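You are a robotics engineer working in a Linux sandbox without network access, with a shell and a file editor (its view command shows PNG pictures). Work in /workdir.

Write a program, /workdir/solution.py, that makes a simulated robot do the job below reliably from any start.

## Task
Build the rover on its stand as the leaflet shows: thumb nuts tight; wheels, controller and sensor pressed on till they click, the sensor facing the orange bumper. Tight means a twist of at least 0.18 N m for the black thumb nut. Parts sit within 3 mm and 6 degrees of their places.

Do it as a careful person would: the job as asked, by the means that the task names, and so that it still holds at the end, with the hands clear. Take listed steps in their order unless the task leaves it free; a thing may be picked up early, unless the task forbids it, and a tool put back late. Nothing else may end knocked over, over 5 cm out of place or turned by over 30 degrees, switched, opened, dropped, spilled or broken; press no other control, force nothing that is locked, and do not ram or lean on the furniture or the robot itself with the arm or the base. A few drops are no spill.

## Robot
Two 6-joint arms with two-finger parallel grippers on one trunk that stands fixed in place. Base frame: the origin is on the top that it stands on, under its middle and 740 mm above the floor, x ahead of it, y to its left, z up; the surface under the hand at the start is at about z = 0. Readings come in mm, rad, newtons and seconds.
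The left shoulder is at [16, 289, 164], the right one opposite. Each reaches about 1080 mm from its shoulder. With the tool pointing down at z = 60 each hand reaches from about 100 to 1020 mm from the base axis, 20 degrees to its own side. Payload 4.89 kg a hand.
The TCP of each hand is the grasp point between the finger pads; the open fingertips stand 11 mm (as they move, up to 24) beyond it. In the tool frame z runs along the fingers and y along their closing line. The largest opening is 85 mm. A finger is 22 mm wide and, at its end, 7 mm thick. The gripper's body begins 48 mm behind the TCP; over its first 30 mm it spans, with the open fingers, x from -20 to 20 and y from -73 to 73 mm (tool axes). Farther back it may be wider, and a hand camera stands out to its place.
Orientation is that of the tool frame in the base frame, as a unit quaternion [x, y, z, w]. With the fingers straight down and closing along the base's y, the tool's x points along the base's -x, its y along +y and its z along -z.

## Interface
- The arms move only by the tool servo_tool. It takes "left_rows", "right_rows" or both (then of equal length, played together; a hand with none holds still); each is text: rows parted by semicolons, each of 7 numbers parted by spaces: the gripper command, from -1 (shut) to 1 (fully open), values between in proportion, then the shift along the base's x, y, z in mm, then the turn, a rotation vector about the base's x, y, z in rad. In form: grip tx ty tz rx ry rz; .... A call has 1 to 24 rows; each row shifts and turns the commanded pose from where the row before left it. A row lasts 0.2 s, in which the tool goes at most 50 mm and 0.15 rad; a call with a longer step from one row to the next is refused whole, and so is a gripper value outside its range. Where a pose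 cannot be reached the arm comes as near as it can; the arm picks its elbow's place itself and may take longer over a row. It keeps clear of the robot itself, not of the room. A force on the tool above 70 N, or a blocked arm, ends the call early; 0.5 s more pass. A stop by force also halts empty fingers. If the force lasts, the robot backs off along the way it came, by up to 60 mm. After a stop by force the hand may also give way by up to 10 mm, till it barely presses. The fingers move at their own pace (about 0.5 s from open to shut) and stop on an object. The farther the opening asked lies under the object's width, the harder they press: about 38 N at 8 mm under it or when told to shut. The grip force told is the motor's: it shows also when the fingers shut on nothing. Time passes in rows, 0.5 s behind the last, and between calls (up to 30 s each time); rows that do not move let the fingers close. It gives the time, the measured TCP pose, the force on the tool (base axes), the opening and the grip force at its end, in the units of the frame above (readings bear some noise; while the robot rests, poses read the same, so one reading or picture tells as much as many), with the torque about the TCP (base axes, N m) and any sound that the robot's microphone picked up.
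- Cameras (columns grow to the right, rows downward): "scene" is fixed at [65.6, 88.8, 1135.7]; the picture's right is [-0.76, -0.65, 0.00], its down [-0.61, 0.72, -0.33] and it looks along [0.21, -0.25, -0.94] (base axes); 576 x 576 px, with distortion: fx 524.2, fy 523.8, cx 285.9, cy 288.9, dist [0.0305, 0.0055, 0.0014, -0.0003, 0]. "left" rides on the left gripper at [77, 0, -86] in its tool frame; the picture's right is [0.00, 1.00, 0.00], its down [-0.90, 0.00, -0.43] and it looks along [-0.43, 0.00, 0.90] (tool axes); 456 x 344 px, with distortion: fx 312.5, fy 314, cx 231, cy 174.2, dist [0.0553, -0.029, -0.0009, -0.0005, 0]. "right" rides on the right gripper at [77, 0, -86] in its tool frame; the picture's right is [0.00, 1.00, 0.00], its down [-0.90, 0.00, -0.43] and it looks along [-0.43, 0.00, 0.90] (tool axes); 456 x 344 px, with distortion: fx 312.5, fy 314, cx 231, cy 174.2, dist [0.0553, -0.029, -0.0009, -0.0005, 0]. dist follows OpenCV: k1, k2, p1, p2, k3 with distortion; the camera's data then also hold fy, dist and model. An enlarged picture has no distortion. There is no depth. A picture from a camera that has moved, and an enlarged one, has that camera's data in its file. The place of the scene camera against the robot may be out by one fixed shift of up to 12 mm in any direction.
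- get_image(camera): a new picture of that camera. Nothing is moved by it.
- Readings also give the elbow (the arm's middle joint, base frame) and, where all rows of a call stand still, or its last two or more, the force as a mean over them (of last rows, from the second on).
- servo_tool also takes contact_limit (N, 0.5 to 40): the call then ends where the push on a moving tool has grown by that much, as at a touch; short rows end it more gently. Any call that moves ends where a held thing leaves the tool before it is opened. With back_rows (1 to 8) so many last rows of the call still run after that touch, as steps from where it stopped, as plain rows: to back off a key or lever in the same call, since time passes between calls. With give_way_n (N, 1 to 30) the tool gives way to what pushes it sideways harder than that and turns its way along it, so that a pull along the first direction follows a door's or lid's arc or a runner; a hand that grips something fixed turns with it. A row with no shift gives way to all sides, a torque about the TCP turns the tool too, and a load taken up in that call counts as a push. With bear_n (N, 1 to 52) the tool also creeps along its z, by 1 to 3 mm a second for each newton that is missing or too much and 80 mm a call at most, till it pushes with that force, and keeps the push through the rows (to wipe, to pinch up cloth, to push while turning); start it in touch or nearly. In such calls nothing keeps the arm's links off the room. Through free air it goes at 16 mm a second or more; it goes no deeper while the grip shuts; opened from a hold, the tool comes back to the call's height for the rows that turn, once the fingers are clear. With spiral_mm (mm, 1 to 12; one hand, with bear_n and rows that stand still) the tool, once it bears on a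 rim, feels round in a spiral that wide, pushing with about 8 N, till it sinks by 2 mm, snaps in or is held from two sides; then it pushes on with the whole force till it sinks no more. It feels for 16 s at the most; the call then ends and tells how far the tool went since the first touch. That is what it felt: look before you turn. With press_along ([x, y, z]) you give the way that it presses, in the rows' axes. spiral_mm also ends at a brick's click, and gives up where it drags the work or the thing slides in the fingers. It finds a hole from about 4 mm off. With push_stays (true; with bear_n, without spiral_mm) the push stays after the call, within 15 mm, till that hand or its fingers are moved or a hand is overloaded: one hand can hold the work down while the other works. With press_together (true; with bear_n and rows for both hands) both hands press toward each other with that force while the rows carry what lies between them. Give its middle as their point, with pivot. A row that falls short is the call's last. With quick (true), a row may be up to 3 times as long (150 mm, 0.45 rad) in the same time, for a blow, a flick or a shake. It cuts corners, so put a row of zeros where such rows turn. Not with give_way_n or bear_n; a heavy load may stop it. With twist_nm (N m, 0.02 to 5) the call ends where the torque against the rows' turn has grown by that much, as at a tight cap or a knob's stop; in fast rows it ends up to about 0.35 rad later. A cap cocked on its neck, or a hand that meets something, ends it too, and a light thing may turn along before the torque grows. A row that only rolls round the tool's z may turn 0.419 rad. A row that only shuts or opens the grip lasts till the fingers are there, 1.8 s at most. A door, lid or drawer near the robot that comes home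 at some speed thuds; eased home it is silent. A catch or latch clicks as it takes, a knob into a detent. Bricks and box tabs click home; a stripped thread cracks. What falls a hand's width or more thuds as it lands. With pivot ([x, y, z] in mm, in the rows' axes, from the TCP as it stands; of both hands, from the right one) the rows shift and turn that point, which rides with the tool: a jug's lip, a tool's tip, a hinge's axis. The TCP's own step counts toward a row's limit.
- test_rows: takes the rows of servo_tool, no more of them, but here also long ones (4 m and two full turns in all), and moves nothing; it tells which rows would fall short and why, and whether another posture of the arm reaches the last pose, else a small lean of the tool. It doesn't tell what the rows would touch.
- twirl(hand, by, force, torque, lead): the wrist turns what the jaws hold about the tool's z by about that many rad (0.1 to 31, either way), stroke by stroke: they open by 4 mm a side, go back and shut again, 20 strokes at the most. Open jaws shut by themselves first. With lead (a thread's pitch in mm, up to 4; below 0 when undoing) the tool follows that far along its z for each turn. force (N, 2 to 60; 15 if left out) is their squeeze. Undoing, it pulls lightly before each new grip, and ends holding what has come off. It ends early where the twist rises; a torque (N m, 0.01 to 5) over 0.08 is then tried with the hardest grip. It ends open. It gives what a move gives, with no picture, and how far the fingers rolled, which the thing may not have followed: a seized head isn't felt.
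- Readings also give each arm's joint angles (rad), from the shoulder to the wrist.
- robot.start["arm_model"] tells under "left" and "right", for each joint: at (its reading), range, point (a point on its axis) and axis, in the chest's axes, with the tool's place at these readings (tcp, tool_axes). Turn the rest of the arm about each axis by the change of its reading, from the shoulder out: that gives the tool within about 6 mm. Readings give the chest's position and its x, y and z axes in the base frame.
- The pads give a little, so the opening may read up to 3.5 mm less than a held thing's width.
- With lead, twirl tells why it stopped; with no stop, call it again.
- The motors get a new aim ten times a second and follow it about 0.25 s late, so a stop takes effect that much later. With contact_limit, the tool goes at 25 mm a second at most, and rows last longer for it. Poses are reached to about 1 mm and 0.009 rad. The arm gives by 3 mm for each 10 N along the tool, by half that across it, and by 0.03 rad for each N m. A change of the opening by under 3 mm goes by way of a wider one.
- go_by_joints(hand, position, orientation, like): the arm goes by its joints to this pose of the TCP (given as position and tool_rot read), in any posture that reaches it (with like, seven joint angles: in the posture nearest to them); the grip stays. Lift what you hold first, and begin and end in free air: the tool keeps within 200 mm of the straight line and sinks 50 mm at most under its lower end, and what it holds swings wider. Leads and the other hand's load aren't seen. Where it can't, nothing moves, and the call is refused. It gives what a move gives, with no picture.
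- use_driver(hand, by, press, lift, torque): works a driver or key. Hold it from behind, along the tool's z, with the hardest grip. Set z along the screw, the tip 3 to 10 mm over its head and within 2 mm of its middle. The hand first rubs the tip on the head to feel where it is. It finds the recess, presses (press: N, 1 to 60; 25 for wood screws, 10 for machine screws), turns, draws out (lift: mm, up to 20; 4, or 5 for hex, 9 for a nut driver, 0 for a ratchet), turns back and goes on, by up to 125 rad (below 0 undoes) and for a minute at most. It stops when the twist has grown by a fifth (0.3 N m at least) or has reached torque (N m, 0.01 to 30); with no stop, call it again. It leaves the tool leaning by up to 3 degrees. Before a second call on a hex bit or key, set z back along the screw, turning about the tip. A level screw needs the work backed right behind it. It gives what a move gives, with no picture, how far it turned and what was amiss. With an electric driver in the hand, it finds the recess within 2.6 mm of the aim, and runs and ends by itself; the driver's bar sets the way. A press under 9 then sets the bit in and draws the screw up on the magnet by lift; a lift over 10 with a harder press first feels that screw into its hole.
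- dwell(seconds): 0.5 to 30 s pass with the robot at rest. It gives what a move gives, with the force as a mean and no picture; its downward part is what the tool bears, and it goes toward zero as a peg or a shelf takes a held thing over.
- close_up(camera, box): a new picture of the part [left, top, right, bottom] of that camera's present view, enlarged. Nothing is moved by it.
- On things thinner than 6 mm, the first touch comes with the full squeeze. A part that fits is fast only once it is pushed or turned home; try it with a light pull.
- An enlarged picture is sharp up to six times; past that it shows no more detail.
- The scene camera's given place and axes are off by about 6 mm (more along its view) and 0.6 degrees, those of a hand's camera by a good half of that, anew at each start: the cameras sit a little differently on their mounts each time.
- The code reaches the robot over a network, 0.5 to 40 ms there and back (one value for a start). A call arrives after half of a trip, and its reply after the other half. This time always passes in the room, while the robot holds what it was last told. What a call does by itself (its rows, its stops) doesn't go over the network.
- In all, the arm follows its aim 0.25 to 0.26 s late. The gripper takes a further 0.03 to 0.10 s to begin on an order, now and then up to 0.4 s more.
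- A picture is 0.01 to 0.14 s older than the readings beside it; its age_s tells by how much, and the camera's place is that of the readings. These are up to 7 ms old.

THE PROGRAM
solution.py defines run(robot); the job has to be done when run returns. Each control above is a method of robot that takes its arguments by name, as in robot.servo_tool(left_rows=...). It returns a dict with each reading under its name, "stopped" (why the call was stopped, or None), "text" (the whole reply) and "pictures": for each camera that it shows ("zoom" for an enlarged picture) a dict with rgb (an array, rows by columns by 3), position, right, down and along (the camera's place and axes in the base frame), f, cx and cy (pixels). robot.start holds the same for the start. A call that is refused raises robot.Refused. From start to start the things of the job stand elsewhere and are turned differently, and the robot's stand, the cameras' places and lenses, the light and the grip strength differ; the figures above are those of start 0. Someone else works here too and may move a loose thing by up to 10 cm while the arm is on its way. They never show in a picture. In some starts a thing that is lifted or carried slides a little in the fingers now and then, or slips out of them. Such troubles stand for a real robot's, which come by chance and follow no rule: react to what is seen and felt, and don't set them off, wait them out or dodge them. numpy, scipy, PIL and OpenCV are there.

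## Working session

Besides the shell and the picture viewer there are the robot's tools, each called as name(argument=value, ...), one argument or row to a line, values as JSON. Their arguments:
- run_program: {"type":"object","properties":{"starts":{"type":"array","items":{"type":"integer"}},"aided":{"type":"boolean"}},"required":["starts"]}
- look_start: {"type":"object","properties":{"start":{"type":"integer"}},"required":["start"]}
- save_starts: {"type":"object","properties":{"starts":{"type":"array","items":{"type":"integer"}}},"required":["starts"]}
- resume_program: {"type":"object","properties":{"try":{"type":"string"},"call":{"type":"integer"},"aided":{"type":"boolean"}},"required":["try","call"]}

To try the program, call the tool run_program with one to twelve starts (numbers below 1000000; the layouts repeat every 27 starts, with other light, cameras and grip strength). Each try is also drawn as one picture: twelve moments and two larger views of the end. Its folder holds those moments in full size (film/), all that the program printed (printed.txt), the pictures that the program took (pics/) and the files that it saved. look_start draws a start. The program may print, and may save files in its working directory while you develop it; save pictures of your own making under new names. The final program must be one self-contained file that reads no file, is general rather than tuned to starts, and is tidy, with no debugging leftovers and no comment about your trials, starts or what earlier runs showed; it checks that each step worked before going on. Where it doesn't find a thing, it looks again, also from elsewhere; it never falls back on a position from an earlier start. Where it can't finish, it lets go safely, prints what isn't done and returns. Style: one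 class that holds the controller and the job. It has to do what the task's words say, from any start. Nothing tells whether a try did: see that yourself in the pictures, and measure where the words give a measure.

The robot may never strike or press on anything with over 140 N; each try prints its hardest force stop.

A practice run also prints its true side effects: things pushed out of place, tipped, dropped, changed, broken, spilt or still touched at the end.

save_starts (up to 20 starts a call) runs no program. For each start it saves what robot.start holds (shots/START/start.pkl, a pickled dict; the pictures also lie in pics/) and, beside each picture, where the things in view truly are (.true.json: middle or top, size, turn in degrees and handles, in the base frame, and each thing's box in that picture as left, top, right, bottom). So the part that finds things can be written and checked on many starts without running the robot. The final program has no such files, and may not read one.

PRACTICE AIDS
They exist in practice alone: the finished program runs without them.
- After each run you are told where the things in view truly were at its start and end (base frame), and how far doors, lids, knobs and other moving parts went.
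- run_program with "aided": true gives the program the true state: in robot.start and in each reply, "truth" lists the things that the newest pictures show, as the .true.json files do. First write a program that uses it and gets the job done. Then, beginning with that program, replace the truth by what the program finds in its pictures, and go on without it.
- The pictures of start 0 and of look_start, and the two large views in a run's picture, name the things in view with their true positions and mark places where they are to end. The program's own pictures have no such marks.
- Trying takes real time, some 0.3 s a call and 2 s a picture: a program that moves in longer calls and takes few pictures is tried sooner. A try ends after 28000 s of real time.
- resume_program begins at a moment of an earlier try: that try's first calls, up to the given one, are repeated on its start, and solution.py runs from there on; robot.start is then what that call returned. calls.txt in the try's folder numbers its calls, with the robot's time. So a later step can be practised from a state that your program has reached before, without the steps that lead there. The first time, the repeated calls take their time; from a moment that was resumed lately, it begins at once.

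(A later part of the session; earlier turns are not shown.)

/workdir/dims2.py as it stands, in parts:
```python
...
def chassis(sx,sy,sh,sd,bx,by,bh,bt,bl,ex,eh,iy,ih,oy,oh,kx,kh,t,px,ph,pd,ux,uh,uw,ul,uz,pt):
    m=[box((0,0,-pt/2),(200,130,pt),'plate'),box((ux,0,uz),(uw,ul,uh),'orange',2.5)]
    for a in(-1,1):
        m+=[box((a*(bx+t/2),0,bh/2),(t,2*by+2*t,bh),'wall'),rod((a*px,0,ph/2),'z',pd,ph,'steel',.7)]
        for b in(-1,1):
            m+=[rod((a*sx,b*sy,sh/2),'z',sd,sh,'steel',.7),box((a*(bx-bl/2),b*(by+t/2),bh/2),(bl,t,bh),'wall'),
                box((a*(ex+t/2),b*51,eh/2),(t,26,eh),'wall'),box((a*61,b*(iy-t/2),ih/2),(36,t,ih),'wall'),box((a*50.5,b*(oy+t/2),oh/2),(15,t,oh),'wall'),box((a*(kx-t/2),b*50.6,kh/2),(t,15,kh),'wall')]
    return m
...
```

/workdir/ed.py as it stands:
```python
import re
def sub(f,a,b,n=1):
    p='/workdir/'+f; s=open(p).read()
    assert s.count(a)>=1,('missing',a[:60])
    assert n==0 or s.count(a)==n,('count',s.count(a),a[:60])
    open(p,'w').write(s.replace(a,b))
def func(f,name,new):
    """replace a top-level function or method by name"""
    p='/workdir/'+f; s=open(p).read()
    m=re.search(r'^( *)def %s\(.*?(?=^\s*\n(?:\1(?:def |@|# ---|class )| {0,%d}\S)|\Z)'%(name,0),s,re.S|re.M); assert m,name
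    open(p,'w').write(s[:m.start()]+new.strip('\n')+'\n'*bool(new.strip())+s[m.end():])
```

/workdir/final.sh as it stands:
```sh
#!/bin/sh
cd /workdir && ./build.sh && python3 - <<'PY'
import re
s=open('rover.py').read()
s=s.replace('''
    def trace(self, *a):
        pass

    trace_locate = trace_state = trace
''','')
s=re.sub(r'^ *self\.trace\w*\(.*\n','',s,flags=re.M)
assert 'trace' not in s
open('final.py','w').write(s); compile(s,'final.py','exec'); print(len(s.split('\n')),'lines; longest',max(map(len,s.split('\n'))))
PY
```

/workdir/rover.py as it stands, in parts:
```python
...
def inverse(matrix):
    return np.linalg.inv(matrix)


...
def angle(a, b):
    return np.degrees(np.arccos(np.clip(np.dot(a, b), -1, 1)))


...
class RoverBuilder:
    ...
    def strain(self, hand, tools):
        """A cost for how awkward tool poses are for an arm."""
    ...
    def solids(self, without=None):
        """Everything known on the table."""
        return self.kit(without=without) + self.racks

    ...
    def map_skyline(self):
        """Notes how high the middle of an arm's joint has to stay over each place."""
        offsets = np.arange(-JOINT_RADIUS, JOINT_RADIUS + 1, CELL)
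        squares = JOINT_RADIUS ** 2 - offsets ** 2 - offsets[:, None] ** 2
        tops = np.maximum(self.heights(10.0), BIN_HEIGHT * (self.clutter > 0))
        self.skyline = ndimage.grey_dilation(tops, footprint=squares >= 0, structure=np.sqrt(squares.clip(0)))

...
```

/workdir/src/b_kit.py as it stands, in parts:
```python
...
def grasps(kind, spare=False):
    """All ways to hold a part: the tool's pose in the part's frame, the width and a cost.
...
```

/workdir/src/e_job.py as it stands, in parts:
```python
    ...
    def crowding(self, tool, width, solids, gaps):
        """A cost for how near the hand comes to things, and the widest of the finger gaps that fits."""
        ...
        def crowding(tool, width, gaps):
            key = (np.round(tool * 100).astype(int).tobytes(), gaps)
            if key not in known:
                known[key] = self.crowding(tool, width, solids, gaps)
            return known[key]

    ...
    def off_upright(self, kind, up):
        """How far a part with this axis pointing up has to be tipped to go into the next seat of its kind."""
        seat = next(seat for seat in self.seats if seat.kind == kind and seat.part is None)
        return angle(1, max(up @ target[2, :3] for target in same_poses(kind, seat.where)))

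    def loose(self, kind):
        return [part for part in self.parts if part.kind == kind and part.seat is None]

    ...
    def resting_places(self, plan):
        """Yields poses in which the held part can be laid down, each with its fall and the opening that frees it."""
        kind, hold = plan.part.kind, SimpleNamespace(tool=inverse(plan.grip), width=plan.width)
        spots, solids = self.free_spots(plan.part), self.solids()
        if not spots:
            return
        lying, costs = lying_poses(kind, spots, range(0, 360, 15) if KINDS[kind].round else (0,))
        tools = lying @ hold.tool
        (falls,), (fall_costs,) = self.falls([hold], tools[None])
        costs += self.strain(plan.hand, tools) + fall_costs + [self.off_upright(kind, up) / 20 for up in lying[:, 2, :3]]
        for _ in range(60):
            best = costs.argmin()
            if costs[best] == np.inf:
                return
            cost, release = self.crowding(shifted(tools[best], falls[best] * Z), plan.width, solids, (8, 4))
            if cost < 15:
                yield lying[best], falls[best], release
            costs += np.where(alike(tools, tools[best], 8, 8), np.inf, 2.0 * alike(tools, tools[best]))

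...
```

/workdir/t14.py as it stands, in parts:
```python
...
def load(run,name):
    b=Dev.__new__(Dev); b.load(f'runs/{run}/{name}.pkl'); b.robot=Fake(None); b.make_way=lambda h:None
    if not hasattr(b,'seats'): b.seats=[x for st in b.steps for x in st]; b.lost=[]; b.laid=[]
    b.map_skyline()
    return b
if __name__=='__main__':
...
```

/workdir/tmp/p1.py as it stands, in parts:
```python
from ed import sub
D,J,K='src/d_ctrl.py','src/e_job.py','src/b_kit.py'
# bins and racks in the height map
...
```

```bash
cd /workdir && PYTHONPATH=. python3 - <<'E'
from ed import sub
sub('src/e_job.py','''        costs += self.strain(plan.hand, tools) + fall_costs + [self.off_upright(kind, up) / 20 for up in lying[:, 2, :3]]
''','''        tipping = np.array([self.off_upright(kind, up) for up in lying[:, 2, :3]])
        costs += self.strain(plan.hand, tools) + fall_costs + tipping / 20
''')
sub('t14.py','''    b.map_skyline()
    return b''','''    if not hasattr(b,'knocks'): b.knocks=b.knocks_checked=0; b.ground_wood=np.zeros_like(b.ground_seen)
    b.map_skyline()
    return b''')
E
./final.sh; cat > t47.py <<'E'
from t14 import *
rng=np.random.default_rng(0)
for kind,name in (('battery','survey'),('motor','survey'),('spacer','survey'),('deck','seat8'),('nut','seat9'),('wheel','seat13'),('controller','seat17'),('sensor','seat17')):
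    b=load('031_start118',name); part=b.loose(kind)[0]; b.held=part
    seat=next(s for s in b.seats if s.kind==kind and s.part is None)
    G=grasps(kind); n=0; out=[]; t=time.time()
    for k in rng.permutation(len(G)):
        h=G[k]; tool=b.chassis@seat.where@h.tool
        hand='right'
        if not np.isfinite(b.strain(hand,tool)) or b.crowding(tool,h.width,b.solids(),(8,4))[0]==np.inf: continue
        plan=SimpleNamespace(part=part,hand=hand,grip=inverse(h.tool),width=h.width)
        r=list(islice(b.resting_places(plan),6))
        out.append('%d:%s'%(len(r),'' if not r else 'lean%.0f>%.0f,f%.0f,tip%.0f'%(angle(tool[:3,2],-Z),angle((r[0][0]@h.tool)[:3,2],-Z),r[0][1],b.off_upright(kind,r[0][0][2,:3])))); n+=1
        if n==8: break
    print(kind,'%.1fs'%(time.time()-t),*out)
E
python3 t47.py
```

```text
2041 lines; longest 120
battery 0.5s 6:lean15>15,f0,tip0 6:lean15>15,f0,tip0 6:lean15>15,f0,tip0 6:lean0>0,f0,tip0 6:lean0>0,f0,tip0 6:lean45>45,f0,tip0 6:lean15>15,f0,tip0 6:lean30>30,f0,tip0
motor 0.5s 6:lean30>30,f0,tip0 6:lean45>45,f0,tip0 0: 6:lean0>0,f0,tip0 6:lean30>30,f0,tip0 6:lean15>15,f0,tip0 6:lean25>25,f0,tip0 6:lean30>30,f0,tip0
spacer 8.9s 6:lean30>30,f0,tip0 6:lean60>60,f0,tip0 6:lean60>60,f0,tip0 6:lean30>30,f0,tip0 6:lean45>45,f0,tip0 6:lean45>45,f0,tip0 6:lean30>30,f0,tip0 6:lean30>30,f0,tip0
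deck 0.3s 6:lean30>30,f0,tip0 6:lean0>0,f0,tip0 6:lean15>15,f0,tip0 6:lean15>15,f0,tip0 6:lean45>45,f0,tip0 6:lean30>30,f0,tip0 6:lean60>60,f0,tip0 6:lean30>30,f0,tip0
nut 4.3s 6:lean0>0,f0,tip0 6:lean45>45,f0,tip0 6:lean15>15,f0,tip0 6:lean45>45,f0,tip0 6:lean15>15,f0,tip0 6:lean15>15,f0,tip0 6:lean30>30,f0,tip0 6:lean30>30,f0,tip0
wheel 4.7s 6:lean47>15,f0,tip0 6:lean21>15,f0,tip0 6:lean60>45,f0,tip0 6:lean0>0,f0,tip0 6:lean15>15,f0,tip0 6:lean21>15,f0,tip0 6:lean30>0,f0,tip0 6:lean52>45,f0,tip0
controller 0.6s 6:lean15>15,f0,tip0 6:lean30>30,f0,tip0 6:lean0>0,f0,tip0 6:lean45>45,f0,tip0 6:lean0>0,f0,tip0 6:lean30>30,f0,tip0 6:lean15>15,f0,tip0 6:lean15>15,f0,tip0
sensor 0.4s 0: 6:lean30>30,f0,tip0 6:lean15>15,f0,tip0 6:lean0>0,f0,tip0 6:lean45>45,f0,tip0 6:lean30>30,f0,tip0 6:lean15>15,f0,tip0 6:lean30>30,f0,tip0
```

```bash
cd /workdir && ls && cat build.sh final.sh && cat drv.py && md5sum solution.py final.py && wc -l src/*.py
```

```text
__pycache__
ba.py
build.sh
dev.py
dims1.py
dims2.py
dims3.py
drv.py
dv.py
e1.py
e2.py
e3.py
e4.py
e5.py
ed.py
eng.py
final.py
final.sh
geo.py
lg.sh
mont.py
pics
pl.py
rover.py
runs
shots
solution.py
src
st.sh
start0
t1.py
t10.py
t11.py
t12.py
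t13.py
t14.py
t15.py
t16.py
t17.py
t18.py
t19.py
t2.py
t20.py
t21.py
t22.py
t23.py
t24.py
t25.py
t26.py
t27.py
t28.py
t29.py
t3.py
t30.py
t31.py
t32.py
t33.py
t34.py
t35.py
t36.py
t37.py
t38.py
t39.py
t4.py
t40.py
t41.py
t42.py
t43.py
t44.py
t45.py
t46.py
t47.py
t5.py
t6.py
t7.py
t8.py
t9.py
tmp
v1.py
xcal.py
xlib.py
#!/bin/sh
cd /workdir && cat src/*.py > rover.py
#!/bin/sh
cd /workdir && ./build.sh && python3 - <<'PY'
import re
s=open('rover.py').read()
s=s.replace('''
    def trace(self, *a):
        pass

    trace_locate = trace_state = trace
''','')
s=re.sub(r'^ *self\.trace\w*\(.*\n','',s,flags=re.M)
assert 'trace' not in s
open('final.py','w').write(s); compile(s,'final.py','exec'); print(len(s.split('\n')),'lines; longest',max(map(len,s.split('\n'))))
PY
import sys
sys.path.insert(0,'/workdir')
from dev import *
def run(robot):
    b=Dev2(robot); b.DROP=0.10
    try:
        ok=b.survey(); b.save('survey')
        for k,seat in enumerate(b.seats):
            if not b.fill(seat): b.save('fail'); return
            if k in(8,9,13,17): b.save('seat%d'%k)
            if k==13: b.retest()
    except Exception:
        import traceback; traceback.print_exc(file=sys.stdout); b.save('fail')
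    finally:
        for h in HANDS: b.park(h)
        print('cpu',time.process_time()); print('\n'*3000)
0a972d004fbf889425ea95984223d2ca  solution.py
22da2a547a61548e1ecda912a7c804a9  final.py
   217 src/a_head.py
   249 src/b_kit.py
   319 src/c_vision.py
   646 src/d_ctrl.py
   626 src/e_job.py
  2057 total
```

```bash
cd /workdir && cat src/a_head.py src/b_kit.py
```

```text
"""Builds the rover kit on its stand with two arms and their hand cameras.

Lengths are in mm. A pose is a 4 x 4 matrix. Every part is modelled as a few boxes and rods;
the same model serves to find the part in pictures and to keep the hands clear of it.
"""
import re
from collections import namedtuple
from functools import lru_cache, reduce
from itertools import islice, product
from types import SimpleNamespace

import cv2
import numpy as np
from scipy import ndimage, sparse
from scipy.optimize import least_squares
from scipy.sparse.csgraph import dijkstra
from scipy.spatial import ConvexHull
from scipy.spatial.transform import Rotation

Solid = namedtuple("Solid", "round frame half bevel paint")
View = namedtuple("View", "hand rgb camera f cx cy tool blockers")
Fit = namedtuple("Fit", "pose agreement shown support", defaults=(0.0, 0.0, 0.0))
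Match = namedtuple("Match", "evidence share pose")
X, Y, Z = np.eye(3)
SIDES = (-1, 1)


# ---------------------------------------------------------------- poses and solids

def pose(position=(0, 0, 0), turn=(0, 0, 0)):
    """The pose at a position, turned by a rotation vector in degrees."""
    matrix = np.eye(4)
    matrix[:3, :3] = Rotation.from_rotvec(np.radians(turn)).as_matrix()
    matrix[:3, 3] = position
    return matrix


def axes(y, z, position=(0, 0, 0)):
    """The pose with the given y and z axes."""
    matrix = np.eye(4)
    matrix[:3] = np.column_stack([np.cross(y, z), y, z, position])
    return matrix


def inverse(matrix):
    return np.linalg.inv(matrix)


def carry(matrix, points):
    return np.asarray(points, float) @ matrix[:3, :3].T + matrix[:3, 3]


def shifted(matrix, shift):
    return pose(shift) @ matrix


def turned(matrix, turn):
    """The pose turned about its own origin by a rotation vector in base axes, in degrees."""
    return pose(matrix[:3, 3], turn) @ pose(-matrix[:3, 3]) @ matrix


def turn_between(start, end):
    return np.degrees(Rotation.from_matrix(end[:3, :3] @ start[:3, :3].T).as_rotvec())


def length(vectors):
    return np.linalg.norm(vectors, axis=-1)


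def unit(vectors):
    return vectors / np.maximum(length(vectors), 1e-12)[..., None]


def angle(a, b):
    return np.degrees(np.arccos(np.clip(np.dot(a, b), -1, 1)))


def swing(a, b):
    """The least turn that takes the direction a to b."""
    axis = np.cross(a, b)
    if length(axis) < 1e-6:
        axis = np.cross(a, Y if abs(a[1]) < 0.9 else X)
    return unit(axis) * angle(a, b)


def without_spin(matrix, model):
    """The pose with the origin and z axis of matrix that is turned the least from the model."""
    return shifted(turned(model, swing(model[:3, 2], matrix[:3, 2])), (matrix - model)[:3, 3])


def alike(matrices, model, degrees=35, shift=60):
    """Which of the poses are within so many degrees and mm of the model."""
    facing = (matrices[..., :3, :3] * model[:3, :3]).sum((-1, -2)) > 1 + 2 * np.cos(np.radians(degrees))
    return facing & (length(matrices[..., :3, 3] - model[:3, 3]) < shift)


def wrap(degrees):
    return (degrees + 180) % 360 - 180


def from_segment(points, start, end):
    way = end - start
    share = np.clip(((points - start) * way).sum(-1) / (way * way).sum(-1), 0, 1)
    return length(points - start - share[..., None] * way)


def heading(degrees):
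    return np.array([np.cos(np.radians(degrees)), np.sin(np.radians(degrees)), 0])


def box(centre, size, paint=None, bevel=0.0):
    return Solid(False, pose(centre), np.array(size) / 2, bevel, paint)


def rod(centre, axis, diameter, height, paint=None, bevel=0.0):
    return Solid(True, pose(centre, swing(Z, axis)), np.array([diameter, diameter, height]) / 2, bevel, paint)


def placed(shape, matrix):
    return [solid._replace(frame=matrix @ solid.frame) for solid in shape]


def distance(solid, points):
    """The signed distance of points from a solid."""
    local = (points - solid.frame[:3, 3]) @ solid.frame[:3, :3]
    if solid.round:
        excess = np.stack([np.hypot(local[..., 0], local[..., 1]), abs(local[..., 2])], -1) - solid.half[1:]
    else:
        excess = abs(local) - solid.half
    return length(np.maximum(excess, 0)) + np.minimum(excess.max(-1), 0)


def skin(shape, gap):
    """Points on the surfaces of a shape, at most gap apart."""
    points = []
    for solid in shape:
        counts = np.ceil(2 * solid.half / gap).astype(int) + 1
        grid = np.stack(np.meshgrid(*[np.linspace(-1, 1, n) for n in counts]), -1).reshape(-1, 3)
        grid = grid[abs(grid).max(1) > 0.999]
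        if solid.round:
            grid[:, :2] = unit(grid[:, :2]) * abs(grid[:, :2]).max(1)[:, None]
        points.append(carry(solid.frame, grid * solid.half))
    return np.concatenate(points)


def depths(shape, eye, directions):
    """How far each ray goes till it meets each solid; infinite where it misses."""
    result = []
    for solid in shape:
        start = (eye - solid.frame[:3, 3]) @ solid.frame[:3, :3]
        way = directions @ solid.frame[:3, :3]
        way[abs(way) < 1e-9] = 1e-9
        half = solid.half - 0.3 * solid.bevel
        middle, spread = -start / way, half / abs(way)
        enter, leave = middle - spread, middle + spread
        if solid.round:
            a, b = (way[:, :2] ** 2).sum(1), way[:, :2] @ start[:2]
            root = b * b - a * (start[:2] @ start[:2] - half[0] ** 2)
            chord = np.sqrt(np.maximum(root, 0))
            enter = np.maximum((-b - chord) / a, enter[:, 2])
            leave = np.where(root > 0, np.minimum((-b + chord) / a, leave[:, 2]), -1)
        else:
            enter, leave = enter.max(1), leave.min(1)
        result.append(np.where((enter <= leave) & (enter > 0), enter, np.inf))
    return np.array(result).reshape(len(shape), len(directions))


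def paints_met(shape, eye, directions):
    """The paint that each ray meets first, or an empty name, and how far it goes till then."""
    met = np.r_[np.full((1, directions[..., 0].size), np.inf), depths(shape, eye, directions.reshape(-1, 3))]
    paints = np.array([""] + [str(solid.paint) for solid in shape])
    return paints[met.argmin(0)].reshape(directions.shape[:-1]), met.min(0).reshape(directions.shape[:-1])


def silhouette(solid, eye, gap):
    """Points on the outline of a solid as seen from the eye, with the outward normals there."""
    eye = carry(inverse(solid.frame), eye)
    half = np.maximum(solid.half - solid.bevel, 0)
    pieces = [np.zeros((0, 9))]

    def straight(corner, axis):
        count = int(2 * (half @ axis) / gap)
        spots = (corner + np.outer((2 * np.arange(count) + 1) / max(count, 1) - 1, axis)) * half
        pieces.append(np.c_[spots, np.tile(np.r_[axis, corner], (count, 1))])

    if solid.round:
        around = np.linspace(0, 2 * np.pi, max(12, int(2 * np.pi * half[0] / gap)), endpoint=False)
        ring = np.c_[np.cos(around), np.sin(around), 0 * around]
        for side in SIDES:
            rim = ring[(ring @ eye > half[0]) != (side * eye[2] > half[2])] + side * Z
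            pieces.append(np.c_[rim * half, np.cross(Z, rim), rim])
            if length(eye[:2]) > half[0]:
                tangent = np.arctan2(eye[1], eye[0]) + side * np.arccos(half[0] / length(eye[:2]))
                straight(heading(np.degrees(tangent)), Z)
    else:
        for (u, v, axis), a, b in product(((X, Y, Z), (Y, Z, X), (Z, X, Y)), SIDES, SIDES):
            if (a * eye @ u > half @ u) != (b * eye @ v > half @ v):
                straight(a * u + b * v, axis)
    points, along, outward = np.split(np.concatenate(pieces), 3, axis=1)
    normals = unit(np.cross(along, points - eye))
    normals *= np.where((normals * outward).sum(1) < 0, -1, 1)[:, None]
    return carry(solid.frame, points + solid.bevel * normals), normals @ solid.frame[:3, :3].T


def visible_outline(shape, eye, gap, blockers=()):
    """The outline points of a shape that have another paint behind them, and which are not blocked."""
    pieces = [silhouette(solid, eye, gap) if solid.paint else (np.zeros((0, 3)),) * 2 for solid in shape]
    owner = np.repeat(np.arange(len(shape)), [len(piece[0]) for piece in pieces])
    points, normals = map(np.concatenate, zip(*pieces))
    sight = points + 0.15 * normals - eye
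    met = depths(shape, eye, unit(sight))
    met[owner, np.arange(len(owner))] = np.inf
    paints = np.array([str(solid.paint) for solid in shape])
    blends = np.isfinite(met.min(0)) & (paints[met.argmin(0)] == paints[owner])
    keep = (met.min(0) > length(sight) - 0.3) & ~blends
    blocked = depths(blockers, eye, unit(sight[keep])).min(0, initial=np.inf) < length(sight[keep]) - 0.3
    return points[keep], normals[keep], ~blocked

# ---------------------------------------------------------------- the kit

PLATE_HEIGHT = 44.0
CORNERS = list(product(SIDES, SIDES))
STUDS = [np.array([89.0 * a, 34.0 * b, 0]) for a, b in CORNERS]

# The chassis' frame lies in the middle of the plate's top, with x pointing away from the bumper.
CHASSIS = [box((0, 0, -2), (200, 130, 4), "plate"), box((-104.6, 0, 3), (8.6, 110, 13.5), "orange", 2.5)]
for a, b in CORNERS:
    CHASSIS += [
        box((4.7 * a, 28.5 * b, 0), (2, 45, 0.1), "copper"), box((17 * a, 50.6 * b, 0), (26, 2, 0.1), "copper"),
        rod((89 * a, 34 * b, 16), Z, 6, 32, "steel", 0.7),
        box((28.5 * a, 20.6 * b, 3.5), (13, 3, 7)), box((36.1 * a, 11 * b, 3.5), (3, 22, 7)),
        box((61 * a, 39 * b, 6.5), (36, 3, 13)), box((79.1 * a, 50.5 * b, 6.5), (3, 26, 13)),
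        box((50.5 * a, 62.1 * b, 5), (15, 3, 10)), box((11.6 * a, 50.6 * b, 3.5), (3, 15, 7))]
STAND = [box((0, 0, -24), (150, 60, 40)), box((0, 0, -41), (170, 100, 6)), box((0, 0, -42), (22, 142, 4))]
STAND += [rod((61 * side, 0, 2), Z, 6, 4) for side in SIDES]
RACK = [box((0, 0, 3), (60, 60, 6))] + [box((20 * side, 0, 9), (4, 60, 6)) for side in SIDES]

# The frame of each part lies in the middle of its main body.
SHAPES = {
    "chassis": CHASSIS,
    "battery": [box((0, 0, 0), (68, 37, 19), "blue", 3), box((0, 0, 9.5), (50, 28, 0.1), "white")],
    "motor": [box((13, 0, 0), (36.8, 18.8, 21.8), "yellow", 1.6), rod((-15.8, 0, 0), X, 18.7, 20.8, "steel", 1.2),
              rod((-28.8, 0, 0), X, 18.1, 5.2, "black", 1.2), rod((20.5, 14.55, 0), Y, 5.2, 10.3, "white")],
    "spacer": [rod((0, 0, 0), Z, 14.9, 22.7, "grey")]
    + [rod((0, 0, 11.35 * side), Z, size, thick, paint) for side in SIDES
       for size, thick, paint in ((14.9, 0.1, "white"), (6.6, 0.2, "hole"))],
    "deck": [box((0, 0, 0), (200, 130, 4), "brown"), box((0, 0, 2), (200, 130, 0.1), "wood"),
             box((-27, 0, 22), (22, 22, 40), "black", 1.5), box((-27, 0, 46), (10, 10, 8), "grey")]
    + [rod(stud + 2 * Z, Z, 7.5, 0.2, "hole") for stud in STUDS]
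    + [box((36, 30.1 * side, 5), (47.2, 3, 6), "black") for side in SIDES]
    + [box((36 + 22.1 * a, 24 * b, 5), (3, 9, 6), "black") for a, b in CORNERS],
    "nut": [rod((0, 0, 3.75), Z, 26, 10.5, "black", 0.8), rod((0, 0, -5.25), Z, 16, 7.5, "black"),
            rod((0, 0, 9), Z, 9, 0.1, "brass"), rod((0, 0, 9), Z, 6.6, 0.2, "hole"),
            rod((0, 0, -9), Z, 8, 0.1, "hole")],
    "wheel": [rod((0, 0, 0), Z, 56, 18, "black", 3), rod((0, 0, -11), Z, 11, 4, "red")]
    + [rod((0, 0, 9 * side), Z, 44, 0.1, "red") for side in SIDES],
    "controller": [box((0, 0, 0), (56, 40, 17), "green", 1), box((0, 2.6, 8.5), (15.4, 15.4, 0.1), "black")],
    "sensor": [box((0, 0, 0), (22, 46, 28), "teal", 1)]
    + [rod((15.2, 12.5 * side, 3), X, 16, 8.4, "steel", 0.8) for side in SIDES],
}

# ups: the part's axes that point up as it usually lies. marks: the paints by which it is spotted and
# the radius of that patch. round: it is the same all round its z axis.
Kind = namedtuple("Kind", "count ups marks radius round")
KINDS = {
    "chassis": Kind(1, [Z], ["orange"], 10, False),
    "deck": Kind(1, [Z], ["wood"], 60, False),
    "battery": Kind(1, [Z], ["blue"], 30, False),
    "motor": Kind(4, [Z, -Z], ["yellow"], 15, False),
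    "sensor": Kind(1, [Z], ["teal"], 18, False),
    "controller": Kind(1, [Z], ["green"], 26, False),
    "wheel": Kind(4, [X], ["black", "red"], 24, True),
    "nut": Kind(4, [Z], ["black"], 14, True),
    "spacer": Kind(4, [Z], ["white"], 8, True),
}
SKINS = {kind: skin(shape, 5) for kind, shape in SHAPES.items()}

# Pictures are balanced so that the mat has this colour. A paint is a range of log(red / green),
# of log(blue / green) and of log brightness, and the weight of its evidence.
MAT_COLOUR = np.array([90.0, 108.0, 78.0])
PAINTS = {
    "mat": (-0.24, -0.08, -0.38, -0.22, 3.5, 5.2, 1),
    "plate": (0.02, 0.15, -0.2, -0.04, 3.1, 4.8, 0.5),
    "orange": (0.42, 1.0, -3.5, -0.6, 3.6, 5.2, 2),
    "copper": (0.1, 0.4, -0.5, -0.25, 3.7, 5.5, 1),
    "steel": (-0.1, 0.14, -0.33, -0.04, 3.3, 5.6, 0.5),
    "blue": (-2.0, -0.15, 0.15, 1.2, 3.2, 5.0, 1.5),
    "white": (0.03, 0.17, -0.25, -0.05, 4.7, 5.6, 1.5),
    "grey": (-0.08, 0.12, -0.34, -0.05, 3.7, 5.2, 0.5),
    "yellow": (0.08, 0.36, -3.5, -0.72, 3.4, 5.2, 1.5),
    "black": (-0.03, 0.25, -0.4, 0.0, 2.0, 4.15, 1),
    "hole": (-0.2, 0.9, -1.5, 0.0, 2.0, 4.4, 0.5),
    "brass": (0.1, 0.32, -0.85, -0.45, 4.0, 5.4, 3),
    "wood": (0.22, 0.38, -0.65, -0.38, 4.2, 5.4, 1),
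    "brown": (0.2, 0.6, -1.0, -0.25, 2.5, 4.8, 0.5),
    "red": (0.45, 3.0, -0.8, 0.05, 2.5, 4.8, 1.5),
    "green": (-2.5, -0.3, -1.0, -0.3, 3.0, 4.9, 1.5),
    "teal": (-2.5, -0.33, -0.17, 0.08, 3.2, 5.1, 1.5),
}

# Where a part can be held: the point between the pads, their closing line, the width there and
# half the size of the patch that they can touch.
GRIPS = {
    "battery": [((0, 0, 0), Y, 37, (31, 0, 6.5)), ((0, 0, 0), X, 68, (0, 15, 6.5)), ((0, 0, 0), Z, 19, (31, 15, 0))],
    "motor": [((0, 0, 0), X, 63, (0, 6, 6)), ((13, -4, 0), Z, 22, (15, 4, 0))]
    + [((-17.5, 0, 0), np.roll(heading(a), 1), 18.7, (8, 0, 0)) for a in (0, 20, 90, 160)],
    "spacer": [((0, 0, 0), heading(a), 15, (0, 0, 11)) for a in range(0, 180, 15)],
    "deck": [((-27, 0, 18), X, 22, (0, 10, 16)), ((-27, 0, 18), Y, 22, (10, 0, 16))],
    "nut": [((0, 0, 3), heading(a), 26, (0, 0, 4.5)) for a in range(0, 180, 15)],
    "wheel": [((0, 0, z), heading(a), 56, (0, 0, 2.5)) for a in range(0, 180, 15) for z in (3.5, -3.5)],
    "controller": [((0, 0, 0), Y, 40, (27, 0, 7.5)), ((0, 0, 0), X, 56, (0, 19, 7.5)), ((0, 0, 0), Z, 17, (27, 19, 0))],
    "sensor": [((0, 0, 2), Y, 46, (10, 0, 11)), ((0, 0, 0), Z, 28, (10, 22, 0)), ((4.2, 0, 3), X, 30.4, (0, 12, 5))],
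}
# More of them, for a part that has fallen into a narrow place.
SPARE_GRIPS = {
    "motor": [((21.5, 0, 0), Y, 18.8, (8, 0, 9.5)), ((21.5, 0, 0), Z, 22, (8, 8, 0))]
    + [((-17.5, 0, 0), np.roll(heading(a), 1), 18.7, (12, 0, 0)) for a in (45, 70, 110, 135)],
    "spacer": [((0, 0, 0), Z, 23, (5.5, 5.5, 0))],
    "nut": [((0, 0, 0), Z, 18, (5.5, 5.5, 0))],
    "wheel": [(19 * heading(a), Z, 18, (4, 4, 0)) for a in range(0, 360, 45)],
}
# How far the fingertips may go past that point, the firmest hold first.
GRIP_DEPTHS = {"wheel": (12, 7, 2), "sensor": (8, 4, 0)}
USUAL_DEPTHS = (6, 2, -2)
# The axes that can point up when a part is laid down on the mat.
ALL_AXES = [X, Y, Z, -X, -Y, -Z]
STABLE_UPS = {"battery": ALL_AXES, "motor": [Z, -Z, Y], "spacer": [Z, -Z, X], "deck": [Z], "nut": [Z, -Z, X],
              "wheel": [X, Z, -Z], "controller": ALL_AXES, "sensor": [Z, -Z, X, Y, -Y]}

# Turns after which a part still has nearly the same outline.
LOOKALIKES = {"battery": [180 * X], "motor": [90 * X, 180 * X, -90 * X], "nut": [180 * X], "controller": [180 * X],
              "sensor": [180 * X, 180 * Y, 180 * Z]}

# The parts that click home, and the push in newtons that they may be given.
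CLICK_FORCES = {"wheel": 12, "controller": 22, "sensor": 22}
# The twists in N m to which a thumb nut is turned: the second is for a grip too weak for the first.
NUT_TWISTS = (0.26, 0.21)
THREAD_PITCH = 1.0


def seat(name, kind, where, entry, way=-Z):
    """A part's place on the chassis; it goes in along way and is guided over the last entry mm."""
    return SimpleNamespace(name=name, kind=kind, where=where, way=way, entry=entry, part=None)


def leaflet():
    """The seats in the order of the leaflet's steps."""
    corners = [(("rear" if a > 0 else "front") + (" right" if b > 0 else " left"), a, b) for a, b in CORNERS]
    return [
        seat("battery", "battery", pose(9.5 * Z), 7),
        *(seat(f"{name} motor", "motor", axes(b * Y, a * b * Z, (45.5 * a, 50.55 * b, 11)), 13)
          for name, a, b in corners),
        *(seat(f"{name} spacer", "spacer", pose((89 * a, 34 * b, 11.5)), 32) for name, a, b in corners),
        seat("deck", "deck", pose(25 * Z), 9),
        *(seat(f"{name} thumb nut", "nut", pose((89 * a, 34 * b, 36)), 5) for name, a, b in corners),
        *(seat(f"{name} wheel", "wheel", axes(b * Z, b * Y, (66 * a, 75.3 * b, 11)), 9, -b * Y)
          for name, a, b in corners),
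        seat("controller", "controller", pose((36, 0, 35.5), 90 * Z), 6),
        seat("sensor", "sensor", pose((-27, 0, 81), 180 * Z), 8),
    ]


def same_poses(kind, where):
    """The poses in which a part looks and fits as it does in the given one."""
    spins = range(0, 360, 15) if KINDS[kind].round else (0, 180) if kind in ("battery", "controller") else (0,)
    flips = (0, 180) if kind == "spacer" else (0,)
    return [where @ pose(turn=flip * X) @ pose(turn=spin * Z) for flip in flips for spin in spins]


# ---------------------------------------------------------------- the hands

HANDS = {"left": 1, "right": -1}
OPEN = 85.0
ARM_STIFFNESS = 2.8
SHOULDER_HEIGHT, WRIST_OFFSET, WRIST_LINK, WRIST_LENGTH = 164.0, 133.0, 100.0, 242.0
JOINT_RADIUS = 85.0
HAND_BALLS = [((0, 0, -60), 55), ((0, 0, -150), 55), ((0, 0, -242), 50), ((77, 0, -100), 25),
              ((0, 50, -20), 15), ((0, -50, -20), 15)]
DOWN = axes(Y, -Z)
CAMERA_MOUNT = axes(unit(np.array([-0.9027, 0, -0.4303])), unit(np.array([-0.4303, 0, 0.9027])), (77, 0, -86))


def fingertip(opening):
    """How far the fingertips stand beyond the TCP."""
    return np.interp(opening, (0, 20, 40, 62, 85), (24, 23.7, 22.3, 18.4, 11))


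def fingers(opening):
    tip, half = fingertip(opening), opening / 2
    return [box((0, side * y, tip - back), size) for side in SIDES for y, back, size in (
        (half + 3.75, 19, (22, 7.5, 38)), (half + 9, 26, (14, 8, 24)),
        (half + 14, 48, (28, 28, 22)), (38.75, 73, (40, 66.5, 28)))]


@lru_cache(maxsize=None)
def hand_points(opening):
    """Points on the fingers, the gripper's body, the camera and the wrist."""
    shape = fingers(opening)
    body = [rod((0, 0, -175), Z, 90, 220), box((72, 0, -100), (66, 50, 46))]
    return np.concatenate([skin(shape[0::4] + shape[1::4], 4), skin(shape[2::4] + shape[3::4], 10), skin(body, 18)])


def lowest_point(holds, tools):
    """The height of the hand's lowest point; tools has a row of poses for each hold."""
    widths, lowest = np.array([hold.width for hold in holds]), np.full(tools.shape[:2], np.inf)
    for width in set(widths):
        points, rows = hand_points(width), tools[widths == width][..., 2, :]
        heights = (rows @ np.r_[point, 1] for point in points[ConvexHull(points).vertices])
        lowest[widths == width] = reduce(np.minimum, heights)
    return lowest


@lru_cache(maxsize=None)
def grasps(kind, spare=False):
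    """All ways to hold a part: the tool's pose in the part's frame, the width and a cost.

    Slanted fingers can also take it by a corner of their pads, which keeps them off the mat.
    Spare holds are less firm: they may be shallow, or near an edge of the pads.
    """
    result, grid = [], np.array(list(product(np.linspace(-1, 1, 9), repeat=3)))
    grips = GRIPS[kind] + (SPARE_GRIPS.get(kind, []) if spare else [])
    for (centre, closing, width, patch), side, slant in product(grips, SIDES, range(0, 360, 15)):
        approach = carry(pose(turn=slant * closing), X if abs(closing[2]) > 0.01 else Z)
        places = [(depth, 0, 0.8 * rank) for rank, depth in enumerate(GRIP_DEPTHS.get(kind, USUAL_DEPTHS))]
        places += [(2.5, 7.5 * corner, 2.0) for corner in SIDES if slant % 90]
        if spare:
            places = [(depth, aside, (abs(aside) - depth + 6) / 4)
                      for depth in (6, 2, -2, -5.5) for aside in (0, -7.5, 7.5, -14, 14)]
        for depth, aside, cost in places:
            tips = axes(side * closing, approach, centre) @ pose((aside, 0, depth))
            touched = carry(inverse(tips), centre + grid * patch)
            touched = touched[(abs(touched[:, 0]) < 10.3) & (touched[:, 2] < -0.7)]
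            tool = backed(tips, fingertip(width))
            if (len(touched) and length(np.ptp(touched, axis=0)) > 3.5
                    and distance_to(carry(tool, hand_points(width + 2)), SHAPES[kind]) > 0.4):
                out_of_sight = max(0, -inverse(tool)[0, 3]) / 40
                edge_on = kind == "wheel" and abs(unit(carry(tool, CAMERA_MOUNT[:3, 3]))[2]) < 0.3
                result.append(SimpleNamespace(tool=tool, width=width, cost=cost + out_of_sight + 3 * edge_on))
    return result


def pointing(yaw, pitch=0.0, position=(0, 0, 0)):
    """A tool pose with the fingers down; a pitch of 25 degrees makes the camera look straight down."""
    return pose(position, yaw * Z) @ DOWN @ pose(turn=pitch * Y)


def aimed(target, reach, yaw, pitch):
    """The tool pose from which the camera looks at a point from the given distance."""
    tool = pointing(yaw, pitch)
    return shifted(tool, target - carry(tool @ CAMERA_MOUNT, reach * Z))


def backed(tool, by):
    return tool @ pose(-by * Z)


def distance_to(points, solids):
    """The least distance of the points from the solids, where that is under 8 mm."""
    least = 8.0
    low, high = points.min(0), points.max(0)
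    for solid in solids:
        centre, extent = solid.frame[:3, 3], abs(solid.frame[:3, :3]) @ solid.half + 8
        if (centre + extent > low).all() and (centre - extent < high).all():
            near = points[(abs(points - centre) < extent).all(1)]
            least = distance(solid, near).min(initial=least)
    return least
```

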